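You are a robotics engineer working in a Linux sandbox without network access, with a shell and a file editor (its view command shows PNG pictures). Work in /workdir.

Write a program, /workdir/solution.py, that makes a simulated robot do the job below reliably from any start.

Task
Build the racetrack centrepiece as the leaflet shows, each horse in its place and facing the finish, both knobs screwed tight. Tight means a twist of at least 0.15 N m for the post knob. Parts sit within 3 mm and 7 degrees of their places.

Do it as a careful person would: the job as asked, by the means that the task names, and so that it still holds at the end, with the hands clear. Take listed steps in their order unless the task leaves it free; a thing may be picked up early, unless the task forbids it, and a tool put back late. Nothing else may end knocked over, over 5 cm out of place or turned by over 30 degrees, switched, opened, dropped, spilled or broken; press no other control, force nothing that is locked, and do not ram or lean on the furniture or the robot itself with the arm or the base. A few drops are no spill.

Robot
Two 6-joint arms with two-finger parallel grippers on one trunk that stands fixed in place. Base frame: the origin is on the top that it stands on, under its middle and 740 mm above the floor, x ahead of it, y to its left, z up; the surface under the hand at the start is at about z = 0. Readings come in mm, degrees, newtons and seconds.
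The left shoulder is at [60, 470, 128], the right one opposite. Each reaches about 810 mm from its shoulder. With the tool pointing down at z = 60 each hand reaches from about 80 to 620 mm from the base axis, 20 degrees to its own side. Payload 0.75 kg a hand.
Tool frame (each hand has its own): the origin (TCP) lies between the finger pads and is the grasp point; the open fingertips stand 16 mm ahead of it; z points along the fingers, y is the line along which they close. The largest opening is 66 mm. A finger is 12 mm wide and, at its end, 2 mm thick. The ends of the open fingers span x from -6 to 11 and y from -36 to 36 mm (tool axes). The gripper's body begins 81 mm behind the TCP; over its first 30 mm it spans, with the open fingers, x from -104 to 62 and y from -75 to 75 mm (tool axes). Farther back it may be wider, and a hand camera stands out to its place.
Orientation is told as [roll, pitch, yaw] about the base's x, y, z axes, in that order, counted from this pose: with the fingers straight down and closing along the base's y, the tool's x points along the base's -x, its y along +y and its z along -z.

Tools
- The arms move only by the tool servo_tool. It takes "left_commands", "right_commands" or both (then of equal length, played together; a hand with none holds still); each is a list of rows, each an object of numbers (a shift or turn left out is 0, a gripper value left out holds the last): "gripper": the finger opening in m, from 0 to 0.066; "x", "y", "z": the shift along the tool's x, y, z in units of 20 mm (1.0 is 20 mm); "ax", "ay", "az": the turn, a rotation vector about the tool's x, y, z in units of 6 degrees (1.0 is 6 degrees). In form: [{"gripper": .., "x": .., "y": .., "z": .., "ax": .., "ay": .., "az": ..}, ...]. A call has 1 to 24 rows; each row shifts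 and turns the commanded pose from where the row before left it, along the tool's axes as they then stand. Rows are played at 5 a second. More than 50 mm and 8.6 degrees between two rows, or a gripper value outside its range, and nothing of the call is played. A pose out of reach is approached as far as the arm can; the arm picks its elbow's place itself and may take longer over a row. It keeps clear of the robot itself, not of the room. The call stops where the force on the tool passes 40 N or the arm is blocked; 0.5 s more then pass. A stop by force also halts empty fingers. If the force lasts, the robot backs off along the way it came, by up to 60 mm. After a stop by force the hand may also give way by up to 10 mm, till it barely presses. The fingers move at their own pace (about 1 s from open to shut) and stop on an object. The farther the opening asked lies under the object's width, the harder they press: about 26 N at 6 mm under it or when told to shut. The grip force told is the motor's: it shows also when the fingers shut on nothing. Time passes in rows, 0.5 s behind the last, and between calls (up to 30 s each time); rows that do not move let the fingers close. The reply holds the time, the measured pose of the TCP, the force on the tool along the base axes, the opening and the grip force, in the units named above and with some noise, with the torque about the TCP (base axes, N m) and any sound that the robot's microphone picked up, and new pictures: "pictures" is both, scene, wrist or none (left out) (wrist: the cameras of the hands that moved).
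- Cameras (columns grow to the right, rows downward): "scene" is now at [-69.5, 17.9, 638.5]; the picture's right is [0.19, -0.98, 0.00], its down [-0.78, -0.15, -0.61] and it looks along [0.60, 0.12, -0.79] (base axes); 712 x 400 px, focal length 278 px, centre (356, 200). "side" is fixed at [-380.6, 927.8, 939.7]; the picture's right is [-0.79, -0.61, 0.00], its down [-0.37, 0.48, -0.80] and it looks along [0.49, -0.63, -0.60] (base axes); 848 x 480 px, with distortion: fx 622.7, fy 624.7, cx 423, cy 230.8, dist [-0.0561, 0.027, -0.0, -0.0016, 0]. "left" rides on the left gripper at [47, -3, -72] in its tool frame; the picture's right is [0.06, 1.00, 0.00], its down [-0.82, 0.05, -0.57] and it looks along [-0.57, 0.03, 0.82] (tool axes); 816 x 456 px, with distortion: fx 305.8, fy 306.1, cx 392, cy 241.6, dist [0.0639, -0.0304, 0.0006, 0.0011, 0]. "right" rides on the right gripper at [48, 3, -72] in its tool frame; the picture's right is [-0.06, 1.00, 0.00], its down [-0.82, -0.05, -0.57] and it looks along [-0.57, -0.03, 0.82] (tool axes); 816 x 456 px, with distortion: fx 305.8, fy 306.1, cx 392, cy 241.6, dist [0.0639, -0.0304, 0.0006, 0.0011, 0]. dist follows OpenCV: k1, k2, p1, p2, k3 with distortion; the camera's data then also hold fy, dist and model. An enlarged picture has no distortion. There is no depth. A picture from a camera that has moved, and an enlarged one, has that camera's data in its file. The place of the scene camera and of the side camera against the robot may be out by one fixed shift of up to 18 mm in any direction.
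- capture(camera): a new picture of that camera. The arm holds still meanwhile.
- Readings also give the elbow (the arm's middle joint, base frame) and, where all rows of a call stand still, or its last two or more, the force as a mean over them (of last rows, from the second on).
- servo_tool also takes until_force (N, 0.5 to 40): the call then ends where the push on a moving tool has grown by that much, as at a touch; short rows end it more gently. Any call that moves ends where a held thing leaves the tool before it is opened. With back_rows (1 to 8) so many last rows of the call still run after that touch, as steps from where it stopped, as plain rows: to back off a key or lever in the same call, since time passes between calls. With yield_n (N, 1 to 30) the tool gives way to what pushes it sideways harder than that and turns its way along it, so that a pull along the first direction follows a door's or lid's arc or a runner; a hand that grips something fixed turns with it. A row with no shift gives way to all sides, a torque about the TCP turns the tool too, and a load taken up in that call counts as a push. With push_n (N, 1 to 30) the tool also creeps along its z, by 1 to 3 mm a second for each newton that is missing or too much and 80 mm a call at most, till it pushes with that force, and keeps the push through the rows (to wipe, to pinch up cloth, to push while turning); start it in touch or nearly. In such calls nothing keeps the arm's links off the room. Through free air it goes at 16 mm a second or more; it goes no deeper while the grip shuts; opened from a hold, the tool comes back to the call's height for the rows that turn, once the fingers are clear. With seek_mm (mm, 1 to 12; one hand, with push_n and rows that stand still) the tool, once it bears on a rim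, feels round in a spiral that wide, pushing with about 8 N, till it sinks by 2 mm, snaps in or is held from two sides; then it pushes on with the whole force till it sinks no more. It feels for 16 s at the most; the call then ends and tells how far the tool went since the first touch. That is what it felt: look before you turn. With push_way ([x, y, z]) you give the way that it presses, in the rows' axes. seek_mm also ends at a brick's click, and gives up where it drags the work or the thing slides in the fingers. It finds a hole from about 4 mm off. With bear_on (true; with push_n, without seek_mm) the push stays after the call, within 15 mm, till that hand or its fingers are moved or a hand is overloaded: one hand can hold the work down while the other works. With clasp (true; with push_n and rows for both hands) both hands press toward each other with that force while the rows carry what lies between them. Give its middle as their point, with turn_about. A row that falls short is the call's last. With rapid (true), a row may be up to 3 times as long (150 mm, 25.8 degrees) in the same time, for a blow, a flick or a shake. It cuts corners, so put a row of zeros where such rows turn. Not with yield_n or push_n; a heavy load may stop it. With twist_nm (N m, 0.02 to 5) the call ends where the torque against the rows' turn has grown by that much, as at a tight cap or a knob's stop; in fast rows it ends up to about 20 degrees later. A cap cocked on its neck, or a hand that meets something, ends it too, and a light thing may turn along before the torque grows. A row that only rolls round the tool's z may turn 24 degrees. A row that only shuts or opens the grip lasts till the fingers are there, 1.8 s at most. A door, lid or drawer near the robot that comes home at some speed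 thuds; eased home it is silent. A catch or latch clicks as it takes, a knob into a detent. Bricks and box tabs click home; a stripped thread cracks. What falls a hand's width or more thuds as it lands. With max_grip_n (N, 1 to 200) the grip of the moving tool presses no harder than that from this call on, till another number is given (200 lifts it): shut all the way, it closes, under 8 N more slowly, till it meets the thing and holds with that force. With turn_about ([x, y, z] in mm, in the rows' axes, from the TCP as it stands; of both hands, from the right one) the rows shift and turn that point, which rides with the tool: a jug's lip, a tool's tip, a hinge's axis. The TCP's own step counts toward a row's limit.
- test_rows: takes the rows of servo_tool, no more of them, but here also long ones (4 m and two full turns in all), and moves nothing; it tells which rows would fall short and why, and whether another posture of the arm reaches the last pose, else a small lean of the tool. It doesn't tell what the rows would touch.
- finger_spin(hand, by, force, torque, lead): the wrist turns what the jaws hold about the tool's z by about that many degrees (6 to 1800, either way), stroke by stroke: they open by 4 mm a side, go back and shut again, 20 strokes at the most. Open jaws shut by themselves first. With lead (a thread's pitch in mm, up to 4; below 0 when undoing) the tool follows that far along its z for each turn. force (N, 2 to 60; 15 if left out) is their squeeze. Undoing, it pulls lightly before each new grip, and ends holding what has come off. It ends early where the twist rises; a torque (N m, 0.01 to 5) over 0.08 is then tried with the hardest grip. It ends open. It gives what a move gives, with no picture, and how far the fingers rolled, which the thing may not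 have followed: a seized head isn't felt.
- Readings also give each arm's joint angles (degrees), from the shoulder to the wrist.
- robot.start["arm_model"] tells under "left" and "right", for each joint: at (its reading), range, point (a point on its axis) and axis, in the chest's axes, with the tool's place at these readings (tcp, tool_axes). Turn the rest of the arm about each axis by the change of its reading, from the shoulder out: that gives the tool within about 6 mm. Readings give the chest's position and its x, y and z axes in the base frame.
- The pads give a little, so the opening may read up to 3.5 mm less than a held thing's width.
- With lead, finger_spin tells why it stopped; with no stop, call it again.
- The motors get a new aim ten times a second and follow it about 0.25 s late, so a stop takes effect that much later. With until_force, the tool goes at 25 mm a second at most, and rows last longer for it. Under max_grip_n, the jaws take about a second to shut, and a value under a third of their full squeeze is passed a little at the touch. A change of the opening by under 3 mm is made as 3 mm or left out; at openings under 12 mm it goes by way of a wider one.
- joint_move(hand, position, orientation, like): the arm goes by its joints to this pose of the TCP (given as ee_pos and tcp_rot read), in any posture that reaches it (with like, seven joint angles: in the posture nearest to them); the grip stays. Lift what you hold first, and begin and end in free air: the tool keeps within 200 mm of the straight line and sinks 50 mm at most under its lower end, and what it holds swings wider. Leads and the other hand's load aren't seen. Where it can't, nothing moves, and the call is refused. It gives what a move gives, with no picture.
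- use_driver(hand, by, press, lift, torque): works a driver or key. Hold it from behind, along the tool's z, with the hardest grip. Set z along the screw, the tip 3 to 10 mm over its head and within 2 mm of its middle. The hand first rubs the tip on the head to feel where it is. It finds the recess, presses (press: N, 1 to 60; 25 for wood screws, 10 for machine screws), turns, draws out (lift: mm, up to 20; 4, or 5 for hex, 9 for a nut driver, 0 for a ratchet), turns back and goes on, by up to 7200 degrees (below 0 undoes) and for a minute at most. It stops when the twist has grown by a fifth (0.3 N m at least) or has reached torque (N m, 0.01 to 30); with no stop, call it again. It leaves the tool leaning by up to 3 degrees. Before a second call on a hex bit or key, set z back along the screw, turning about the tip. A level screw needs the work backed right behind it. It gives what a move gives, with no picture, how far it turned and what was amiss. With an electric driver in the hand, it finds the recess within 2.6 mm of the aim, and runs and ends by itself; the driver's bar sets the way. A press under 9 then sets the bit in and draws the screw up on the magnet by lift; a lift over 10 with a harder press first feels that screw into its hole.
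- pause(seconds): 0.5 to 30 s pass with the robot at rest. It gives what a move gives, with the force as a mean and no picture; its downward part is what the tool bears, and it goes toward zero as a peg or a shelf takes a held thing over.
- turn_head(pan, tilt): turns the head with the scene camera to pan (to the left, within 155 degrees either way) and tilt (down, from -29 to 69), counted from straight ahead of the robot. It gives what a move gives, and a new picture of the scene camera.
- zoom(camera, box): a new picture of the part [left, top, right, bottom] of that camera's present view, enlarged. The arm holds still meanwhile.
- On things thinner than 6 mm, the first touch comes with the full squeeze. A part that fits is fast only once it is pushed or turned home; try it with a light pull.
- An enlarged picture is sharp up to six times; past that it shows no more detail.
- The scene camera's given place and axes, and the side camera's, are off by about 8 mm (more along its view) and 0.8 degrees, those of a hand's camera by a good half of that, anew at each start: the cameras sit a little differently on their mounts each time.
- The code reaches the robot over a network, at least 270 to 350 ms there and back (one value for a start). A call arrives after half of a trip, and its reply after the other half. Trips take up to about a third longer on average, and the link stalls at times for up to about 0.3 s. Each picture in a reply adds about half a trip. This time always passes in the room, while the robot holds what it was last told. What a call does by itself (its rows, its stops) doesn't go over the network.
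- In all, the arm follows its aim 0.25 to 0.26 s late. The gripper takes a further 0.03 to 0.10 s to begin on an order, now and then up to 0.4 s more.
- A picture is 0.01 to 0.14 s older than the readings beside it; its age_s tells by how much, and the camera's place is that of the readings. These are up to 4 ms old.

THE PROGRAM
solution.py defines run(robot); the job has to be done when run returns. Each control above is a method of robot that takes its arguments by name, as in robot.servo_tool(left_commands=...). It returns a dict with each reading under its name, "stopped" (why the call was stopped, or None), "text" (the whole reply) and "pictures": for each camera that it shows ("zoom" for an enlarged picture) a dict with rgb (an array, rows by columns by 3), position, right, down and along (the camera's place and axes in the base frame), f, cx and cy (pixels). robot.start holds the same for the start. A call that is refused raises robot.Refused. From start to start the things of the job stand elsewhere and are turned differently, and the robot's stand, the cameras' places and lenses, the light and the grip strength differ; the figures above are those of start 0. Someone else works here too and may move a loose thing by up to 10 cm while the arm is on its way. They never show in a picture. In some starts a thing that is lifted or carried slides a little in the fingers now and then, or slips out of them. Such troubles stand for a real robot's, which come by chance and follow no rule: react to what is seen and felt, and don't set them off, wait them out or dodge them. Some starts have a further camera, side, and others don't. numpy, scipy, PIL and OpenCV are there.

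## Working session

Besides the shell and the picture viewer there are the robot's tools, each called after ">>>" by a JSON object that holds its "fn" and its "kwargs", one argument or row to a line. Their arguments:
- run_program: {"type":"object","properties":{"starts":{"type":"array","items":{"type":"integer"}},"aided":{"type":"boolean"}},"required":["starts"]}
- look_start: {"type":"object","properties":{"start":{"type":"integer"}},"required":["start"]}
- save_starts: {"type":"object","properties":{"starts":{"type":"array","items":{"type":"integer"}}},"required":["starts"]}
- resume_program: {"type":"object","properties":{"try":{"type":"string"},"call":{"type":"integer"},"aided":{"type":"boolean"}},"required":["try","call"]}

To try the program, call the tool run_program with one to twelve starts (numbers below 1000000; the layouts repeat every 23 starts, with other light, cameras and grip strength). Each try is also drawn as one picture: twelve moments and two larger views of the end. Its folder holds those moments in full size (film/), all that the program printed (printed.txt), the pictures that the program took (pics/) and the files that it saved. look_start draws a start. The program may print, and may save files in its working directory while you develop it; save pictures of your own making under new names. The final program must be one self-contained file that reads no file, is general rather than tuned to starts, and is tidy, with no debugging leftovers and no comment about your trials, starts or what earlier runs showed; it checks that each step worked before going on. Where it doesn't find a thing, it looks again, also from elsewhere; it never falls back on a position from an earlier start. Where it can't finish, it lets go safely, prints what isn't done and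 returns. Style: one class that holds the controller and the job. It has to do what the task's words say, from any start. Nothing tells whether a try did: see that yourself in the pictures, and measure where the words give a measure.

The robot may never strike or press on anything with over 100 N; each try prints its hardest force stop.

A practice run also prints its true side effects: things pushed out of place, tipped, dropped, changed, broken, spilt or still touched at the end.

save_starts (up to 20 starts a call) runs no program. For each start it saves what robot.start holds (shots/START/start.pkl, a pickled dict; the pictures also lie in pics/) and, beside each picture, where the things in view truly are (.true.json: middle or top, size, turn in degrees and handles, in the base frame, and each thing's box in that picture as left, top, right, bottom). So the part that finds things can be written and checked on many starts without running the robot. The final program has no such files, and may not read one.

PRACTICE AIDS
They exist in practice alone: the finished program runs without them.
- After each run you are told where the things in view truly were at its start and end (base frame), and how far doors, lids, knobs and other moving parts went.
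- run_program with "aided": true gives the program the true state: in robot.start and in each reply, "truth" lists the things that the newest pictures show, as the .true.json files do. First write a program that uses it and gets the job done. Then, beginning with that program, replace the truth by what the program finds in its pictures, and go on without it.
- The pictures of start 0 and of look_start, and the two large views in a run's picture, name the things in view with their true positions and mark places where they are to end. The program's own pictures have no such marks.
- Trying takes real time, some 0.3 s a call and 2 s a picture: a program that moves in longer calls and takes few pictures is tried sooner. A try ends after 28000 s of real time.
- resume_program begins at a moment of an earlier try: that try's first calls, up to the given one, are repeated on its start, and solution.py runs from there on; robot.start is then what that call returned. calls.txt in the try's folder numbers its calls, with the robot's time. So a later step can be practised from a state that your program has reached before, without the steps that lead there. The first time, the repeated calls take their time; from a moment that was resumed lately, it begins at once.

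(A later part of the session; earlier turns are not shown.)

```bash
cd /workdir && cat src/20_calib.py src/30_plan.py src/40_find.py
```

```text
    # ------------------------------------------------------------ finding the board and calibrating on it

    def scene_view(self, reply, key):
        picture = reply["pictures"][key]
        return make_view(picture, told_pose(picture) if self.scene_pose is None else self.scene_pose)

    def hand_view(self, hand, picture):
        return make_view(picture, self.tool(hand) @ self.arm[hand].mount)

    def wrist_view(self, hand, reply=None):
        reply = reply if reply and hand in reply.get("pictures", {}) else self.call("capture", camera=hand)
        return self.hand_view(hand, reply["pictures"][hand])

    def zoom(self, camera, points, margin=1.15):
        """An enlarged picture that holds these points."""
        whole = self.overview if camera == "scene" else self.hand_view(camera, self.arm[camera].picture)
        pixels = project(whole, points)
        size = np.array(whole.rgb.shape[1::-1])
        half = np.clip((np.ptp(pixels, axis=0) * margin / size).max(), 1 / 6, 1) * size / 2
        middle = np.clip((pixels.min(0) + pixels.max(0)) / 2, half, size - half)
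        box = np.r_[np.floor(middle - half), np.ceil(middle + half)].clip(0, np.r_[size, size])
        return make_view(self.call("zoom", camera=camera, box=[int(edge) for edge in box])["pictures"]["zoom"], whole.pose)

    def rough_board(self, view):
        """Lays the two green strips of the board over a whole scene picture."""
        red, green, blue = np.moveaxis(view.rgb.astype(np.float32), -1, 0)
        grass = cv2.GaussianBlur(((green - np.maximum(red, blue)) > 0.1 * (green + 20)).astype(np.float32), (0, 0), 1.2)
        x, y = (grid.ravel() for grid in np.meshgrid(np.arange(BOARD_X[0] - 30, BOARD_X[1] + 30, 14),
                                                     np.arange(BOARD_Y[0] - 30, BOARD_Y[1] + 30, 10)))
        strips = ((x > BOARD_X[0]) & (x < BOARD_X[1]) & (y > BOARD_Y[0]) & (y < BOARD_Y[1]) & (np.abs(y) > TRACK_Y))
        spots = onto_level(view, np.argwhere(grass > 0.8)[:, ::-1], BOARD_HEIGHT) if (grass > 0.8).any() else []
        if len(spots) < 50:
            return None
        middle = (np.mean(BOARD_X), np.mean(BOARD_Y), 0)
        best = np.r_[np.median(spots, 0)[:2], 0]
        for reach, step, swing, swing_step in ((120, 20, 180, 12), (24, 6, 12, 3), (6, 2, 3, 1)):
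            shifts = np.arange(-reach, reach + 1, step)
            trials = best + np.stack(np.meshgrid(shifts, shifts, np.arange(-swing, swing + 1, swing_step)), -1).reshape(-1, 3)
            poses = frame(turn(2, trials[:, 2]), np.c_[trials[:, :2], np.full(len(trials), BOARD_HEIGHT)]) @ shift(*np.negative(middle))
            scores = np.concatenate([sample(grass, project(view, carry(part, np.c_[x, y, 0 * x]))) @ (2.0 * strips - 1)
                                     for part in np.array_split(poses, 20)])
            best = trials[scores.argmax()]
        return poses[scores.argmax()] if scores.max() > 0.4 * strips.sum() else None

    def camera_by_holes(self, view, slack, widest=31):
        """The camera's frame in the board's, from the holes in its picture; slack is the prediction's doubt in mm."""
        spots = dark_spots(view.rgb, widest)
        holes = carry(self.board, HOLES)
        if len(spots) < 6:
            return None
        seen = onto_level(view, spots, self.board[2, 3])[:, :2]
        spot, hole = np.nonzero(norm(seen[:, None] - holes[:, :2], axis=2) < slack)
        best = (0, None)
        for angle in np.linspace(-1, 1, 5) * slack / 8:
            for scale in 1 + np.linspace(-1, 1, 5) * slack / 450:
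                laid = (holes[None, :, :2] - holes[hole, None, :2]) @ turn(2, angle)[:2, :2].T * scale + seen[spot, None]
                gaps = norm(laid[:, :, None] - seen, axis=3)
                scores = np.maximum(0, 1 - gaps.min(2) / 8).sum(1)
                if len(scores) and scores.max() > best[0]:
                    best = (scores.max(), gaps[scores.argmax()])
        if best[1] is None:
            return None
        gaps, limit, step = best[1], 7, np.zeros(6)
        for limit_after in (8, 4, 2, 1.2, 1.0):
            found = gaps.min(1) < limit
            if found.sum() < 5:
                return None
            points, pixels = holes[found], spots[gaps.argmin(1)[found]]
            result = least_squares(lambda s: (project(view, points, view.pose @ motion(s)) - pixels).ravel(),
                                   step, loss="soft_l1", f_scale=0.3)
            step = result.x
            gaps, limit = norm(project(view, holes, view.pose @ motion(step))[:, None] - spots, axis=2), limit_after
        found = gaps.min(1) < limit
        if found.sum() < 8 or np.linalg.svd(holes[found] - holes[found].mean(0))[1][1] < 60:
            return None
        return Record(pose=inv(self.board) @ view.pose @ motion(step), doubt=0.3 ** 2 * inv(result.jac.T @ result.jac))

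    def find_board(self):
        """Turns the head to the board and ties the scene camera to it."""
        for pan, tilt in ((None, None), (0, 55), (25, 55), (-25, 55), (0, 40), (0, 68)):
            self.scene_pose = None
            reply = self.call("capture", camera="scene") if pan is None else self.call("turn_head", pan=pan, tilt=tilt)
            view = self.scene_view(reply, "scene")
            self.board = self.rough_board(view)
            if self.board is None:
                continue
            towards = carry(self.board, (-140, -40, 0)) - view.pose[:3, 3]
            self.overview = self.scene_view(self.call("turn_head", pan=float(heading(towards)), tilt=58.0), "scene")
            corners = [(x, y, 0) for x in BOARD_X for y in BOARD_Y]
            camera = self.camera_by_holes(self.zoom("scene", carry(self.board, corners), 1.05), 40, 21)
            if camera is not None:
                self.scene_on_board = camera.pose
                self.overview.pose = self.scene_pose = self.board @ self.scene_on_board
                return
        raise Trouble("the board was not found")

    def solve_calibration(self):
        """Fits joint offsets, sag, camera mounts and the board's place to all sightings of the board."""
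        first = self.board
        doubt = np.r_[8, 8, 8, 1, np.tile([1, 1.2, 1.5, 4, 4, 4, 4, 4, 7, 0.4, 0.4, 0.4, 0.5, 0.5, 0.5], 2)]
        doubt[:4] = (40, 40, 0.7, 5)
        groups = {hand: [np.array(column) for column in zip(*[s[1:] for s in self.sightings if s[0] == hand])]
                  for hand in HANDS}

        def unpack(values):
            board = shift(z=BOARD_HEIGHT - first[2, 3]) @ first @ motion(np.r_[values[:3], 0, 0, values[3]])
            return board, dict(zip(HANDS, values[4:].reshape(2, -1)))

        def misfit(values):
            board, arms = unpack(values)
            out = [values / doubt]
            for hand, own in arms.items():
                if groups[hand]:
                    motors, cameras, weights = groups[hand]
                    tools = self.forward(hand, motors + self.joint_error(hand, motors, own[:6], own[12:]))
                    gap = amount(inv(tools @ self.arm[hand].told_mount @ motion(own[6:12])) @ board @ cameras)
                    out.append((weights @ gap[..., None]).ravel())
            return np.concatenate(out)

        result = least_squares(misfit, np.zeros(len(doubt)), loss="soft_l1", f_scale=2.0, x_scale=doubt)
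        self.board, arms = unpack(result.x)
        for hand, own in arms.items():
            arm = self.arm[hand]
            arm.offsets, arm.mount, arm.sag = own[:6], arm.told_mount @ motion(own[6:12]), own[12:]
        self.overview.pose = self.scene_pose = self.board @ self.scene_on_board
        return result

    def tool_frame(self, hand, point, lean=0.0, bearing=0.0, roll=0.0):
        """A tool frame at a point; the fingers lean towards a bearing counted from the arm's own line."""
        along = heading(np.asarray(point, float) - self.arm[hand].shoulder)
        return frame(turn(2, along + bearing) @ turn(1, -lean) @ turn(2, roll - bearing) @ TOOL_DOWN, point)

    def parked(self, hand):
        """A posture beside the work in which the hand's camera watches the board, once that has been found."""
        arm = self.arm[hand]
        if self.board is None:
            return self.inverse(hand, self.tool_frame(hand, arm.shoulder * (1, 1, 0) + (270, 0, 300), 10))
        middle = carry(self.board, (-130, 0, 0))
        side = np.sign(arm.shoulder[1])
        point = np.array([330, side * max(abs(arm.shoulder[1]), side * middle[1] + 430), 280])
        lean = angle_between(middle - point - (0, 0, 70), (0, 0, -1)) - 40
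        return self.inverse(hand, frame(turn(2, heading(middle - point)) @ turn(1, -lean) @ TOOL_DOWN, point))

    def park(self, hand):
        """Takes a hand out of the other's way and out of the scene camera's."""
        if np.abs(self.joints(hand) - self.parked(hand)).max() > 6:
            self.travel(hand, self.parked(hand), None if self.arm[hand].held else WIDEST)

    def wake(self, hand):
        """Draws the arm in from wherever it starts."""
        parked = self.parked(hand)
        self.swing(hand, np.r_[self.joints(hand)[0], parked[1:]], parked, grip=WIDEST)
        self.restart_command(hand, parked)

    def calibrate(self, hand):
        """Looks at the board from a spread of postures, near and far."""
        arm = self.arm[hand]
        foot, side = arm.shoulder * (1, 1, 0), arm.side
        middle = carry(self.board, (-130, 0, 0))
        full, bearing = norm((middle - foot)[:2]), heading(middle - foot)
        poses = []
        for short, aside, height, lean, way, roll in (
                (100, 0, 230, 0, 0, 0), (60, 0, 150, 20, 0, 50), (10, -4, 130, 25, 40, 110), (40, 5, 140, 25, 90, 20),
                (170, 3, 170, 0, 0, -20), (30, -5, 130, 25, -80, -60), (0, 0, 140, 30, -20, -120), (130, 0, 190, 25, 0, 0)):
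            span = min(full - short, 525 + 160 * np.sin(np.radians(lean)) * np.cos(np.radians(way)))
            point = foot + turn(2, bearing + aside) @ (span, 0, height)
            poses.append(self.tool_frame(hand, point, lean, way * side, roll * side))
        for joints in self.inverse(hand, np.array(poses)):
            if np.isnan(joints).any() or joints[4] < 22:
                continue
            reply = self.swing(hand, joints, rest=1, picture=True)
            seen = sum(s[0] == hand for s in self.sightings)
            camera = self.camera_by_holes(self.wrist_view(hand, reply), 50 if seen < 2 else 25)
            if camera is not None:
                wobble = np.diag(np.square([0.5, 0.5, 0.5, 0.1, 0.1, 0.1]))
                weights = inv(np.linalg.cholesky(camera.doubt + wobble))
                self.sightings.append((hand, self.read_joints(hand), camera.pose, weights))
                self.solve_calibration()
        self.swing(hand, self.parked(hand))

    # ------------------------------------------------------------ keeping clear

    def arm_shapes(self, hand):
        """The arm as it stands, as (shape, pose) pairs."""
        arm = self.arm[hand]
        elbow, wrist, tool = self.links(hand, self.joints(hand))
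        shapes = [(PALM_SHAPE, tool), (fingers(round(self.opening(hand))), tool)]
        for start, end, shape in ((arm.shoulder, elbow, UPPER_ARM), (elbow, wrist, FOREARM)):
            x, y = unit(end - start), unit(np.cross((0, 0, 1), wrist - arm.shoulder))
            shapes.append((shape, frame(np.c_[x, y, np.cross(x, y)], start)))
        return shapes

    def floors(self):
        return [(TABLE, np.eye(4)), (BOARD, self.board)] + [(TRAY.shape, tray) for tray in self.trays]

    def fixtures(self):
        return ([(LEAFLET, self.leaflet), (POLE, np.eye(4))]
                + [(ARM_BASE, shift(*self.arm[hand].shoulder[:2])) for hand in HANDS])

    def lying_about(self, without=()):
        return [(part.kind.shape, part.pose) for part in self.parts
                if part.pose is not None and not any(part is other for other in without)]

    def world(self, hand, without=(), other_parked=False):
        """The planes of all that this hand has to keep clear of."""
        def planes(shapes):
            return np.concatenate([shape.bulk @ inv(pose) for shape, pose in shapes])

        loose = self.lying_about(without) + [(SURROUNDINGS, self.bench)]
        other = [] if other_parked else self.arm_shapes(OTHER[hand])
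        return Record(floors=planes(self.floors()), things=planes(loose + self.fixtures() + other),
                      by_links=planes(loose + self.fixtures()[:2] + other))

    def clearances(self, hand, world, joints, opening, load=None):
        """Columns: fingers to floors, fingers to things, palm and links to floors, to things, to the arm itself."""
        arm = self.arm[hand]
        elbow, wrist, tool = self.links(hand, joints)
        tips = fingers(round(opening)).skins + ([] if load is None else [load])
        balls = np.linspace(np.broadcast_to(arm.shoulder, elbow.shape), elbow, 7)[2:], np.linspace(elbow, wrist, 7)[1:]
        links = (np.concatenate(balls) @ world.by_links[..., :3].reshape(-1, 3).T + world.by_links[..., 3].ravel())
        links = links.reshape(links.shape[:2] + world.by_links.shape[:2]).max(3).min((0, 2)) - 38
        corners = carry(tool, np.concatenate([PALM[0], PALM[2], PALM[3]]))
        own = []
        for start, end, radius in ((arm.shoulder, elbow, 36), (elbow, wrist, 24)):
            start, axis = np.broadcast_to(start, end.shape)[:, None], (end - start)[:, None]
            share = np.clip(np.sum((corners - start) * axis, -1) / np.sum(axis * axis, -1), 0, 1)
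            own.append(norm(corners - start - share[..., None] * axis, axis=-1).min(1) - radius)
        return np.stack([gaps(world.floors, tool, tips, 80.0), gaps(world.things, tool, tips),
                         gaps(world.floors, tool, PALM_SKIN),
                         np.minimum(gaps(world.things, tool, PALM_SKIN), links), np.min(own, 0)], 1)

    def strain(self, hand, joints):
        """How awkward a posture is; inf where the arm cannot be trusted to take it."""
        arm = self.arm[hand]
        joints = np.asarray(joints, float)
        motors = joints - arm.offsets
        fold = motors[..., 2] - arm.bend
        low, high = arm.limits + [[25], [-25]] * np.array([1, 0.2, 0.3, 3.2, 0.1, 0.2])
        with np.errstate(invalid="ignore"):
            fine = np.all((motors > low) & (motors < high), -1) & (motors[..., 4] > 20) & (fold > 17)
        cost = ((np.maximum(45 - fold, 0) / 20) ** 2 + (np.maximum(np.abs(motors[..., 4] - 75) - 30, 0) / 20) ** 2
                + (motors[..., 3] / 75) ** 2 + (motors[..., 5] / 220) ** 2 + (np.maximum(fold - 140, 0) / 20) ** 2)
        return np.where(fine, cost, np.inf)

    def raised(self, hand, joints, height):
        """The posture with the tool that much higher, drawn in as far as the arm needs."""
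        arm = self.arm[hand]
        pose = shift(z=height) @ self.forward(hand, joints)
        wrist = pose[:3, 3] - pose[:3, 2] * arm.hand - arm.shoulder
        longest = max(580, norm(wrist - (0, 0, height)))
        excess = max(norm(wrist[:2]) - np.sqrt(max(longest ** 2 - wrist[2] ** 2, 0)), 0)
        return self.inverse(hand, shift(*(-excess * unit(wrist[:2]))) @ pose)

    def route(self, hand, goal, world, opening, load=None):
        """Waypoints of joint angles that lead to the goal with as much room to spare as can be had, or None."""
        start = self.joints(hand)
        ends = self.clearances(hand, world, np.array([start, goal]), opening, load)
        places = self.forward(hand, np.array([start, goal]))[:, :3, 3]
        scale = np.array([9, 8, 6, 2.5, 3, 1.5])
        known = {}

        def is_free(a, b, growth):
            key = a.tobytes() + b.tobytes()
            if key not in known:
                steps = np.linspace(a, b, int(norm((b - a) * scale) / 18) + 2)
                known[key] = (norm(self.forward(hand, steps)[:, None, :3, 3] - places, axis=2),
                              self.clearances(hand, world, steps, opening, load))
            away, room = known[key]
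            eased = np.minimum(ends - 2, 0.7 * ends)[None] + growth * np.maximum(away - 25, 0)[..., None]
            return np.all(room > np.minimum(eased.min(1), np.array([200, 125, 230, 125, 27]) * growth))

        def options(joints):
            poses = [self.raised(hand, joints, height) for height in (35, 70, 120, 190, 270)]
            poses += [self.inverse(hand, self.forward(hand, joints) @ shift(z=-back)) for back in (60, 130)]
            return [[]] + [[q] for q in poses if np.isfinite(self.strain(hand, q))]

        middles = [[]]
        for waist, roll in ((start, start), (goal, goal), ((start + goal) / 2,) * 2, (start, goal), (goal, start)):
            for reach, height in ((330, 260), (330, 380), (460, 300)):
                middle = self.inverse(hand, self.tool_frame(hand, self.arm[hand].shoulder * (1, 1, 0) + (reach, 0, height), 15))
                middles.append([np.r_[waist[0], middle[1:5], roll[5]]])
        paths = [[start, *a, *m, *b, goal] for a, m, b in product(options(start), middles, options(goal))]
        paths.sort(key=lambda path: norm(np.diff(path, axis=0) * scale, axis=1).sum() + 20 * len(path))
        for growth, path in product((0.22, 0.12, 0.05), paths):
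            if all(is_free(a, b, growth) for a, b in zip(path, path[1:])):
                print("  route", growth, len(path)) if growth < 0.2 else 0  #D
                return path[1:]
        return None

    def travel(self, hand, goal, opening=None):
        """Takes the hand, with what it holds, through free air to a posture."""
        held = self.arm[hand].held
        width = max(self.opening(hand), opening or 0)
        load = None if held is None else carry(held.in_hand, held.part.kind.shape.corners)
        path = self.route(hand, goal, self.world(hand, [held.part] if held else []), width, load)
        if path is None:
            raise Trouble(f"no free way for the {hand} arm")
        if self.swing(hand, *path, grip=opening)["stopped"]:
            raise Trouble(f"the {hand} arm was stopped on its way")
        self.restart_command(hand, goal)

    def viewpoints(self, hand, point, distance, slants=(0, 25, 50)):
        """Safe postures whose hand camera sees a point clear of the fingers, the handiest first, with their rays."""
        arm = self.arm[hand]
        bearing, slant, roll = (grid.ravel() for grid in np.meshgrid(np.arange(0, 360, 30), slants, np.arange(0, 360, 45)))
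        rays = turn(2, bearing) @ turn(1, -slant) @ turn(2, roll) @ TOOL_DOWN
        cameras = frame(rays @ turn(1, 18), point - distance * rays[..., 2])
        joints = self.inverse(hand, cameras @ shift(*-arm.mount[:3, 3]))
        cost = self.strain(hand, joints) + slant / 50
        order = np.argsort(cost)[:np.isfinite(cost).sum()]
        if len(order):
            room = self.clearances(hand, self.world(hand, other_parked=True), joints[order], WIDEST)
            order = order[np.all(room > (30, 25, 30, 25, 10), 1)]
        return joints[order], rays[order, :, 2]


    # ------------------------------------------------------------ finding the parts

    def panorama(self):
        """The scene camera's whole view, put together from nine enlargements."""
        whole = self.scene_view(self.call("capture", camera="scene"), "scene")
        height, width = whole.rgb.shape[:2]
        view = Record(rgb=cv2.resize(whole.rgb, None, fx=3, fy=3), pose=whole.pose, dist=whole.dist,
                      focal=whole.focal * 3, centre=whole.centre * 3 + 1)
        columns, rows = (np.round(np.linspace(0, size, 4)).astype(int).tolist() for size in (width, height))
        for top, bottom in zip(rows, rows[1:]):
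            for left, right in zip(columns, columns[1:]):
                tile = self.scene_view(self.call("zoom", camera="scene", box=[left, top, right, bottom]), "zoom")
                gain = whole.rgb[top:bottom, left:right].mean((0, 1)) / tile.rgb.mean((0, 1))
                scale = view.focal / tile.focal
                cv2.warpAffine((tile.rgb * gain).clip(0, 255).astype(np.uint8),
                               np.c_[np.diag(scale), view.centre - scale * tile.centre],
                               view.rgb.shape[1::-1], view.rgb, cv2.INTER_LINEAR, cv2.BORDER_TRANSPARENT)
        return view

    def floor_at(self, points):
        """The height of the table, the board or a tray under points."""
        height = np.zeros(np.shape(points)[:-1])
        for shape, pose in self.floors()[1:]:
            local = carry(inv(pose), points)[..., :2]
            over = np.all((local > shape.corners.min(0)[:2]) & (local < shape.corners.max(0)[:2]), -1)
            height = np.where(over, pose[2, 3], height)
        return height

    def grounds(self):
        """The corners of the evenly coloured faces that parts may lie on."""
        slabs = [carry(pose, shape.corners) for shape, pose in self.floors()[1:]]
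        return slabs + [slab[1::2] for slab in slabs] + [carry(self.board, strip) for strip in GRASS.solids]

    def screens(self, view, without=()):
        """All that may hide something in a view, as (shape, pose, margin)."""
        shapes = [(shape, pose, 1.0) for shape, pose in self.lying_about(without)]
        shapes += [(shape, pose, 0.0) for shape, pose in self.fixtures()]
        for hand in HANDS:
            palm, tips, *links = self.arm_shapes(hand)
            own = norm(carry(palm[1], self.arm[hand].mount[:3, 3]) - view.pose[:3, 3]) < 20
            shapes += [(*tips, 1.0)] if own else [(*tips, 2.0), (*palm, 4.0)] + [(*link, 0.0) for link in links]
        return shapes

    @staticmethod
    def fit_resting(kind, pose, looks, slack, **options):
        """Fits a part that rests on something level."""
        yaw = 0 if kind.round and abs(pose[2, 2]) > 0.99 else np.degrees(slack / kind.shape.radius) * 1.3
        return fit_shape(kind.shape, pose, looks, (slack, slack, 1.0, 0, 0, yaw), **options)

    def seeds(self, kind, view, found, near, within):
        """Points on the bench where a paint map is densest."""
        grid = carry(self.bench, np.stack(np.meshgrid(np.arange(*WORK_X, 3.0), np.arange(*WORK_Y, 3.0), 0), -1)[:, :, 0])
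        grid[..., 2] = self.floor_at(grid) + 14
        pixels = project(view, grid)
        seen = in_picture(view, pixels) & (unit(grid - view.pose[:3, 3]) @ view.pose[:3, 2] > 0.5)
        if near is not None:
            seen &= norm(grid[..., :2] - near[:2], axis=-1) < within
        density = cv2.GaussianBlur(sample(found, pixels) * seen, (0, 0), kind.shape.radius / 9)
        window = np.ones((int(kind.shape.radius / 4) * 2 + 1,) * 2, np.uint8)
        peaks = (density >= cv2.dilate(density, window)) & (density > 0.11)
        return grid[peaks][np.argsort(-density[peaks] / grid[peaks][:, 2])[:10]]

    def search(self, kind, views, near=None, within=150.0, without=(), guesses=()):
        """Fits of a kind of part at guessed poses and on the first view's unexplained patches of paint, best first."""
        looks = [(view, self.screens(view, without)) for view in views]
        view, screens = looks[0]
        known = [screen[:2] for screen in screens] + [(SURROUNDINGS, self.bench)]
        if kind.paint not in ("black", "white"):
            known = [(shape, pose) for shape, pose in known if shape.coats[0] not in ("black", "table")]
        if kind is TRAY:
            found = cv2.morphologyEx(paint_map(view, kind.paint, known + [(BOARD, self.board)]), cv2.MORPH_CLOSE, np.ones((25, 25)))
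        else:
            found = paint_map(view, kind.paint, known, self.grounds())
        groups = [[(pose, -0.1)] for pose in guesses] + [
            placings(kind, view, found, seed, float(self.floor_at(seed)))
            for seed in self.seeds(kind, view, found, near, within)]
        fits = []
        for group in filter(None, groups):
            trials = [(self.fit_resting(kind, pose, looks, 3.0, passes=2, count=110), handicap) for pose, handicap in group]
            first, handicap = max(trials, key=lambda trial: trial[0].score - trial[1])
            away = unit((first.pose[:3, 3] - view.pose[:3, 3]) * (1, 1, 0)) * min(kind.shape.radius / 8, 9)
            best = max((self.fit_resting(kind, shift(*(away * way)) @ first.pose, looks, 2.0) for way in (0, -1, 1)),
                       key=lambda fit: fit.score)
            best.cover = sample(found, project(view, carry(best.pose, kind.core))).mean()
            best.worth = best.score - handicap - 0.5 * max(0.8 - best.share, 0) - max(0.5 - best.cover, 0) * (handicap >= 0)
            fits.append(best)
        return sorted(fits, key=lambda fit: -fit.worth)

    def slots(self, name):
        """Where parts of this kind may sit in the trays."""
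        trays = [pose for tray in self.trays for pose in tray @ TRAY.symmetry if pose[:3, 0] @ self.bench[:3, 0] > 0.5]
        return [tray @ shift(x, y) for tray in trays for x, y in SLOTS.get(name, ())]

    def note_parts(self, view, names=tuple(KINDS)):
        """Gives the parts of these kinds whose places are unknown the best fits in a view, paint by paint."""
        for paint in PAINTS:
            lost = [part for part in self.parts if part.pose is None and part.name in names and part.kind.paint == paint]
            fits = [(fit.worth + KINDS[name].shape.radius / 400, name, fit.pose) for name in {part.name for part in lost}
                    for fit in self.search(KINDS[name], [view], guesses=self.slots(name)) if fit.worth > 0.48]
            for _, name, pose in sorted(fits, key=lambda fit: -fit[0]):
                core = carry(pose, KINDS[name].core)
                part = next((part for part in lost if part.name == name and part.pose is None), None)
                if part and all(np.isfinite(enters(other.kind.shape, other.pose, view.pose[:3, 3], core, 1.5)).mean() < 0.45
                                for other in lost if other.pose is not None):
                    part.pose = pose

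    def survey(self):
        """Finds the leaflet, the trays and the parts."""
        view = self.panorama()
        self.bench = self.board.copy()
        self.leaflet = self.bench @ shift(-150, 190, -BOARD_HEIGHT)
        screens = [screen for screen in self.screens(view) if screen[0] is not LEAFLET] + [(BOARD, self.board, 0.0)]
        starts = [self.leaflet @ motion((x, y, 0, 0, 0, yaw)) for x in (-36, -12, 12, 36) for y in (-14, 10) for yaw in (-2, 2)]
        self.leaflet = max((fit_shape(LEAFLET, pose, [(view, screens)], (8, 8, 0, 0, 0, 2), passes=4) for pose in starts),
                           key=lambda fit: fit.score).pose
        self.trays = [fit.pose for fit in self.search(TRAY, [view])[:2] if fit.worth > 0.3]
        self.parts = [Record(name=name, kind=KINDS[name], pose=None, plugged=False, step=None) for name, *_ in STEPS]
        self.note_parts(view)
```

```bash
cd /workdir && cat src/50_hold.py src/70_job.py dev.py exp/common.py exp/e9.py exp/e11.py
```

```text
    # ------------------------------------------------------------ choosing grasps and stations

    def hold_costs(self, hand, world, tools, widths, lift, leeway=0.0):
        """How awkward it is to come to each of these tool frames, to stand there and to rise from it."""
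        slant = angle_between(tools[:, :3, 2], (0, 0, -1))
        stages = [self.inverse(hand, poses) for poses in (tools, tools @ shift(z=-APPROACH), shift(z=lift + HOVER) @ tools)]
        cost = np.max([self.strain(hand, joints) for joints in stages], 0) + (slant / 40) ** 2
        cost += np.degrees(np.arcsin(np.abs(tools[:, 2, 1]).clip(0, 1))) / 20
        with np.errstate(invalid="ignore"):
            cost[(slant > 65) | (np.ptp(stages, axis=0).max(1) > 60)] = np.inf
        for width in np.unique(widths):
            rooms = []
            for joints in stages:
                live = np.flatnonzero(np.isfinite(cost) & (widths == width))
                if len(live):
                    room = np.full((len(cost), 5), np.inf)
                    room[live] = self.clearances(hand, world, joints[live], width + 12)
                    cost[np.any(room < LEAST_ROOM * (1 - leeway) - leeway, 1)] = np.inf
                    rooms.append(room)
            if rooms:
                lack = np.maximum(GOOD_ROOM - np.min(rooms, 0), 0) / (GOOD_ROOM - LEAST_ROOM)
                cost += 2 * np.sum(lack ** 2, 1)
        refused = [tool for who, tool in self.refused if who == hand]
        for tool in refused:
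            near = (norm(tools[:, :3, 3] - tool[:3, 3], axis=1) < 20) & (np.einsum("nij,ij->n", tools[:, :3, :3], tool[:3, :3]) > 2.8)
            cost[near] += 6
        return cost

    def grasp_costs(self, hand, part, place, grasps, widths, leeway=0.0):
        """For each twist of a part at a place and each of these grasps: how awkward it is for a hand."""
        tools = (self.pose_of(place) @ part.kind.symmetry)[:, None] @ grasps
        slant = angle_between(grasps[:, :3, 2], (0, 0, -1))
        cost = np.tile(np.where(slant < 16 + 5 * leeway, slant / 2, np.inf) if place.screwed else 0 * slant, (len(tools), 1))
        cost += np.abs(carry(grasps, [(0, 0, 10)])[:, 0, 0]) / 60
        live = np.isfinite(cost)
        cost[live] += self.hold_costs(hand, self.world(hand, [part], other_parked=True), tools[live],
                                      np.broadcast_to(widths, cost.shape)[live], place.lift, leeway)
        return cost

    def grasp_table(self, part, place):
        """The costs of all of a part's grasps at a place, by hand, twist and grasp."""
        return np.array([self.grasp_costs(hand, part, place, part.kind.grasps, part.kind.widths) for hand in HANDS])

    def room_for(self, part, poses, floors=()):
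        """How far a part in each of these poses would be from everything else."""
        shapes = self.lying_about([part]) + self.fixtures() + [(SURROUNDINGS, self.bench), *floors]
        solids = np.concatenate([shape.bulk @ inv(pose) for shape, pose in shapes])
        return gaps(solids, poses, [skin(block(*zip(part.kind.shape.corners.min(0), part.kind.shape.corners.max(0))))])

    def table_spots(self, part, rest, yaws):
        """Free places on the table that are handy for both arms, or for one."""
        spots = np.stack(np.meshgrid(np.arange(90, 560, 30), np.arange(-450, 451, 30), 0), -1).reshape(-1, 3)
        spots = spots[carry(inv(self.bench), spots)[:, 1] > WORK_Y[0] + 90]
        spans = np.array([norm(spots[:, :2] - self.arm[hand].shoulder[:2], axis=1) for hand in HANDS])
        places = []
        for yaw in yaws:
            poses = frame(turn(2, yaw), spots) @ resting(part.kind, rest, (0, 0), 0)
            room = self.room_for(part, poses, self.floors()[1:])
            for awkward in (spans.max(0), *np.abs(spans - 420)):
                places.append(poses[np.argmin(awkward + 6 * (60 - room) + 1000 * (room < 22))])
        return [Record(pose=pose, lift=0.0, plugged=False, screwed=False) for pose in places]

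    def stations(self, part):
        """Where a part can be stood up to be taken again."""
        kind = part.kind
        if kind.foot == 0:
            return self.table_spots(part, np.eye(3), [0] if kind.round else range(0, 180, 30))
        fitting = [self.place_of(step) for step in STEPS if KINDS[step[0]].foot == PEG and (
            KINDS[step[0]].shape.radius == kind.shape.radius or kind.round and len(KINDS[step[0]].symmetry) > 2)]
        return [place for place in fitting if self.room_for(part, self.pose_of(place)[None])[0] > 4]

    def place_of(self, step):
        name, point, yaw = step
        return Record(pose=frame(turn(2, yaw), point), lift=KINDS[name].sink, plugged=True, screwed=name == "knob")

    def pose_of(self, place):
        """A place in the base frame; those on the board go with it."""
        return self.board @ place.pose if place.plugged else place.pose

    def prospects(self, part, goal, thorough):
        """What it costs to get a part to its goal: from each place on the way, and from each hand and grasp."""
        places = [goal] + (self.stations(part) if thorough else [])
        tables = np.array([self.grasp_table(part, place).min(1) for place in places])
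        onward, held = np.zeros(len(places)), tables[0]
        for _ in range(4 * thorough):
            onward[1:] = (tables[1:] + held).min((1, 2)) + STATION_COST
            held = np.minimum((tables + onward[:, None, None]).min(0),
                              (swap_table(part.name) + held[::-1, None]).min(2) + HANDOVER_COST)
        return Record(places=places, onward=onward, held=held)

    def plan_pick(self, part, goal):
        """The hand and its tool frame on a part that begin the handiest way to a goal, or None."""
        sunk = self.floor_at(part.pose[:3, 3]) - carry(part.pose, part.kind.shape.corners)[:, 2].min()
        lift = part.kind.sink if part.plugged else max(float(sunk), 0)
        here = self.grasp_table(part, Record(pose=part.pose, lift=lift, plugged=False, screwed=False))
        for thorough in (False, True):
            totals = here + self.prospects(part, goal, thorough).held[:, None]
            if totals.min() < 1.5 * STATION_COST:
                break
        if np.isinf(totals.min()):
            return None
        hand, twist, grasp = np.unravel_index(totals.argmin(), totals.shape)
        return Record(part=part, hand=HANDS[hand], tool=part.pose @ part.kind.symmetry[twist] @ part.kind.grasps[grasp],
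                      width=part.kind.widths[grasp], lift=lift, cost=totals.min())

    def plan_carry(self, hand, goal):
        """What a hand had best do with what it holds: set it at a place, or meet the other hand; None if neither."""
        held = self.arm[hand].held
        part, grasp = held.part, inv(held.in_hand)
        options = []
        for thorough in (False, True):
            prospects = self.prospects(part, goal, thorough)
            for place, onward in zip(prospects.places, prospects.onward):
                costs = self.grasp_costs(hand, part, place, grasp[None], held.width, 0.7)[:, 0]
                options.append(Record(cost=costs.min() + onward, place=place, twist=part.kind.symmetry[costs.argmin()]))
            if options[0].cost < 1.5 * STATION_COST:
                return options[0]
        costs = swap_costs(part.kind, grasp, held.width) + prospects.held[HANDS.index(OTHER[hand])] + HANDOVER_COST
        for twist, choice in zip(*np.unravel_index(np.argsort(costs, None)[:12], costs.shape)):
            taker = part.kind.symmetry[twist] @ part.kind.grasps[choice]
            if costs[twist, choice] < min(option.cost for option in options):
                cost, posture = self.meeting(hand, held.in_hand @ taker)
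                options.append(Record(cost=costs[twist, choice] + cost / 3, place=None, posture=posture, taker=taker,
                                      width=part.kind.widths[choice]))
        best = min(options, key=lambda option: option.cost)
        return best if np.isfinite(best.cost) else None

    def meeting(self, hand, taker):
        """The cost and the giving arm's posture for a handover in which the other tool stands at this frame of its own."""
        held, other = self.arm[hand].held, OTHER[hand]
        across, up = unit((0, 0, 1) - taker[:3, 2]) * np.sign(self.arm[other].shoulder[1]), -unit((0, 0, 1) + taker[:3, 2])
        pitch, roll, yaw, *point = np.random.default_rng(0).uniform((-45, -35, -55, 170, -180, 110), (45, 35, 55, 430, 180, 340), (5000, 6)).T
        givers = frame(turn(2, yaw) @ turn(0, roll) @ turn(1, pitch) @ np.array([np.cross(across, up), across, up]), np.transpose(point))
        stages = [(who, self.inverse(who, tools @ shift(z=-back)))
                  for who, tools in ((hand, givers), (other, givers @ taker)) for back in (0, APPROACH)]
        cost = sum(self.strain(who, joints) for who, joints in stages) / 2 + point[2] / 150
        order = np.argsort(cost)[:min(np.isfinite(cost).sum(), 150)]
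        for who, joints in stages:
            if len(order):
                load = carry(held.in_hand, held.part.kind.shape.corners) if who == hand else None
                room = self.clearances(who, self.world(who, other_parked=True), joints[order], 50, load)
                order = order[np.all(room > (35, 25, 30, 25, 10), 1)]
        return (cost[order[0]], stages[0][1][order[0]]) if len(order) else (np.inf, None)

    # ------------------------------------------------------------ the job

    def holder(self):
        return next((hand for hand in HANDS if self.arm[hand].held), None)

    def fetch(self, name, goal):
        """Takes up the handiest loose part of a kind."""
        loose = [part for part in self.parts if part.name == name and part.step is None]
        if any(part.pose is None for part in loose):
            for hand in HANDS:
                self.park(hand)
            self.note_parts(self.panorama())
        plans = [self.plan_pick(part, goal) for part in loose if part.pose is not None]
        if not any(plans):
            raise Trouble(f"no {name} was found within reach")
        plan = min(filter(None, plans), key=lambda plan: plan.cost)
        print(f"[{self.ncall}] PICK {name} {plan.hand} slant {angle_between(plan.tool[:3, 2], (0, 0, -1)):.0f} cost {plan.cost:.1f} at", plan.part.pose[:3, 3], "t", self.reading["t"])  #D
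        self.park(OTHER[plan.hand])
        self.pick(plan)

    def advance(self, step):
        """Makes the next move towards a step."""
        goal, hand = self.place_of(step), self.holder()
        if hand is None:
            self.fetch(step[0], goal)
            return
        part = self.arm[hand].held.part
        self.park(OTHER[hand])
        move = self.plan_carry(hand, goal)
        if move is None:
            raise Trouble(f"the {part.name} is held awkwardly")
        print(f"[{self.ncall}] MOVE {hand} cost {move.cost:.1f}", "handover" if move.place is None else "goal" if move.place is goal else move.place.pose[:3, 3], "t", self.reading["t"])  #D
        if move.place is None:
            self.hand_over(hand, move)
        else:
            self.put(hand, move.place, move.twist)
            part.step = step if move.place is goal else None

    def do_step(self, step):
        for _ in range(16):
            if any(part.step is step for part in self.parts):
                return
            try:
                self.advance(step)
            except Trouble as trouble:
                print("TROUBLE", trouble)  #D
                if trouble.lost:
                    trouble.lost.pose = None
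        raise Trouble(f"the {step[0]} is not in its place")

import pickle, time, os, sys, traceback
np.set_printoptions(precision=2, suppress=True, linewidth=200)
class Dev(Builder):
    def __init__(self, robot):
        self.log = []; self.t0 = time.time(); self.ncall = 0
        super().__init__(robot)
    def call(self, control, **kw):
        t = time.time()
        self.ncall += 1
        r = super().call(control, **kw)
        d = {k: v for k, v in r.items() if k != 'pictures'}
        d['pictures'] = {k: {a: b for a, b in v.items() if a != 'rgb'} for k, v in r.get('pictures', {}).items()}
        d['real'] = time.time() - t
        self.log.append((control, kw, d))
        for l in r['text'].split('\n'):
            if 'out of reach' in l or 'leant' in l or 'sound' in l.lower(): print('NOTE', self.ncall, l[:200])
        if r.get('stopped'): print('STOP', self.ncall, control, r['stopped'])
        return r
    def wrist_view(self, hand, reply=None):
        v = super().wrist_view(hand, reply); self.keep(hand, v); return v
    def zoom(self, cam, *a, **k):
        v = super().zoom(cam, *a, **k); self.keep('z' + cam, v); return v
    def keep(self, name, v):
        if self.bench is None: return
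        os.makedirs('v', exist_ok=True)
        st = {k: x for k, x in self.state().items() if k not in ('overview', 'sightings')}
        st['reading'] = {k: x for k, x in self.reading.items() if k != 'pictures'}
        st['parts'] = [Record(**{**vars(p), 'kind': None}) for p in self.parts]
        st['arm'] = {h: Record(**{**vars(a), 'picture': None, 'held': a.held and Record(**{**vars(a.held), 'part': [p is a.held.part for p in self.parts].index(True)})}) for h, a in self.arm.items()}
        pickle.dump((Record(**{**vars(v), 'rgb': cv2.imencode('.jpg', v.rgb[:, :, ::-1], [1, 97])[1]}), st), open(f'v/{self.ncall:04d}_{name}.pkl', 'wb'))
    def put(self, hand, place, twist):
        part = self.arm[hand].held.part
        try: return super().put(hand, place, twist)
        finally:
            T = [t for t in self.reading.get('truth') or [] if kname(t) == part.name]
            if T:
                t = min(T, key=lambda t: norm(np.array(t['centre']) - self.pose_of(place)[:3, 3]))
                print('  truth', t['centre'], t['yaw'], t['tilt'], 'want', carry(self.pose_of(place), part.kind.shape.middle).round(1))
    def state(self):
        return {k: v for k, v in self.__dict__.items() if k not in ('robot', 'log', 'reading', 't0')}
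    def checkpoint(self, name):
        pickle.dump({**self.state(), 'reading': {k: x for k, x in self.reading.items() if k != 'pictures'}}, open(f'state_{name}.pkl', 'wb')); print('CHECKPOINT', name, 'call', self.ncall, 't', self.reading['t'])
    def restore(self, path):
        self.__dict__.update(pickle.load(open(path, 'rb')))
        for p in self.parts: p.kind = KINDS[p.name]
    def save(self):
        pickle.dump(self.log, open('log.pkl', 'wb')); print('real %.0f' % (time.time() - self.t0), 'cpu %.0f' % time.process_time())
def run(robot):
    global OUT
    OUT = sys.stdout; sys.stdout = open('log.txt', 'w', buffering=1)
    if 'RESUME' in globals():
        b = Dev.__new__(Dev); b.robot = robot; b.log = []; b.t0 = time.time(); b.restore(RESUME); b.reading.update(robot.start)
    else: b = Dev(robot)
    try: main(b)
    except Exception: traceback.print_exc(file=sys.stdout); print('CRASH', traceback.format_exc()[-300:], file=OUT)
    b.save(); sys.stdout = OUT
NAMES={'track fence':'fence','finish post':'post','finish banner':'banner','rose bush':'bush','podium':'podium','gold trophy':'trophy','post knob':'knob'}
def kname(t): return NAMES.get(t['name'],t['name'].replace('race',''))
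def tpose(t):
    k=KINDS[kname(t)]
    return frame(turn(2,t['yaw'])@turn(1,t['tilt']),t['centre'])@shift(*-k.shape.middle)
def setup(b):
    for h in HANDS: b.wake(h)
    b.find_board()
    for h in HANDS: b.calibrate(h)
    r=b.solve_calibration(); print(len(b.sightings), 'board',amount(b.board)); print(r.x[4:].reshape(2,-1)); print('rms',np.std(r.fun[len(r.x):]))
    b.bench=b.board.copy(); b.leaflet=b.board@shift(-160,175,-18)
    b.checkpoint('cal')
def dump(b,name,view,**kw):
    pickle.dump(dict(view=view,**kw),open(f'v_{name}.pkl','wb'))
def wzoom(b,h,v,pts):
    px=project(v,pts); size=np.array(v.rgb.shape[1::-1]); half=np.clip((np.ptp(px,axis=0)/size).max(),1/6,1)*size/2
    mid=np.clip((px.min(0)+px.max(0))/2,half,size-half)
    r=b.call('zoom',camera=h,box=[int(e) for e in np.r_[mid-half,mid+half]]); p=r['pictures']['zoom']
    return make_view(p,v.pose)
def truth(b,name,near=None):
    L=[t for t in b.reading['truth'] if name in t['name']]
    return None if not L else L[0] if near is None else min(L,key=lambda t:norm(np.array(t['centre'][:2])-near[:2]))
def tstr(t): return None if t is None else (t['centre'],t['yaw'],t['tilt'])
START=int(os.getcwd().split('start')[-1])
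def main(b):
    for h in HANDS: b.wake(h)
    b.find_board()
    for h in HANDS: b.calibrate(h)
    print('board',amount(b.board),len(b.sightings))
    b.survey(); b.checkpoint('survey'); print([p.name for p in b.parts if p.pose is None])
    n=0
    try:
        for step in (STEPS[12:] if START>=23 else STEPS):
            b.do_step(step); n+=1; b.checkpoint(f's{n}')
    except KeyboardInterrupt: b.checkpoint('knob')
    except Trouble as e: print('FAIL',e); print('FAIL',e,file=OUT)
    print('steps',n,'t',b.reading['t'],file=OUT)
RESUME='/workdir/runs/013_start29/state_s3.pkl'
def main(b):
    for step in STEPS[15:]: b.do_step(step)
```

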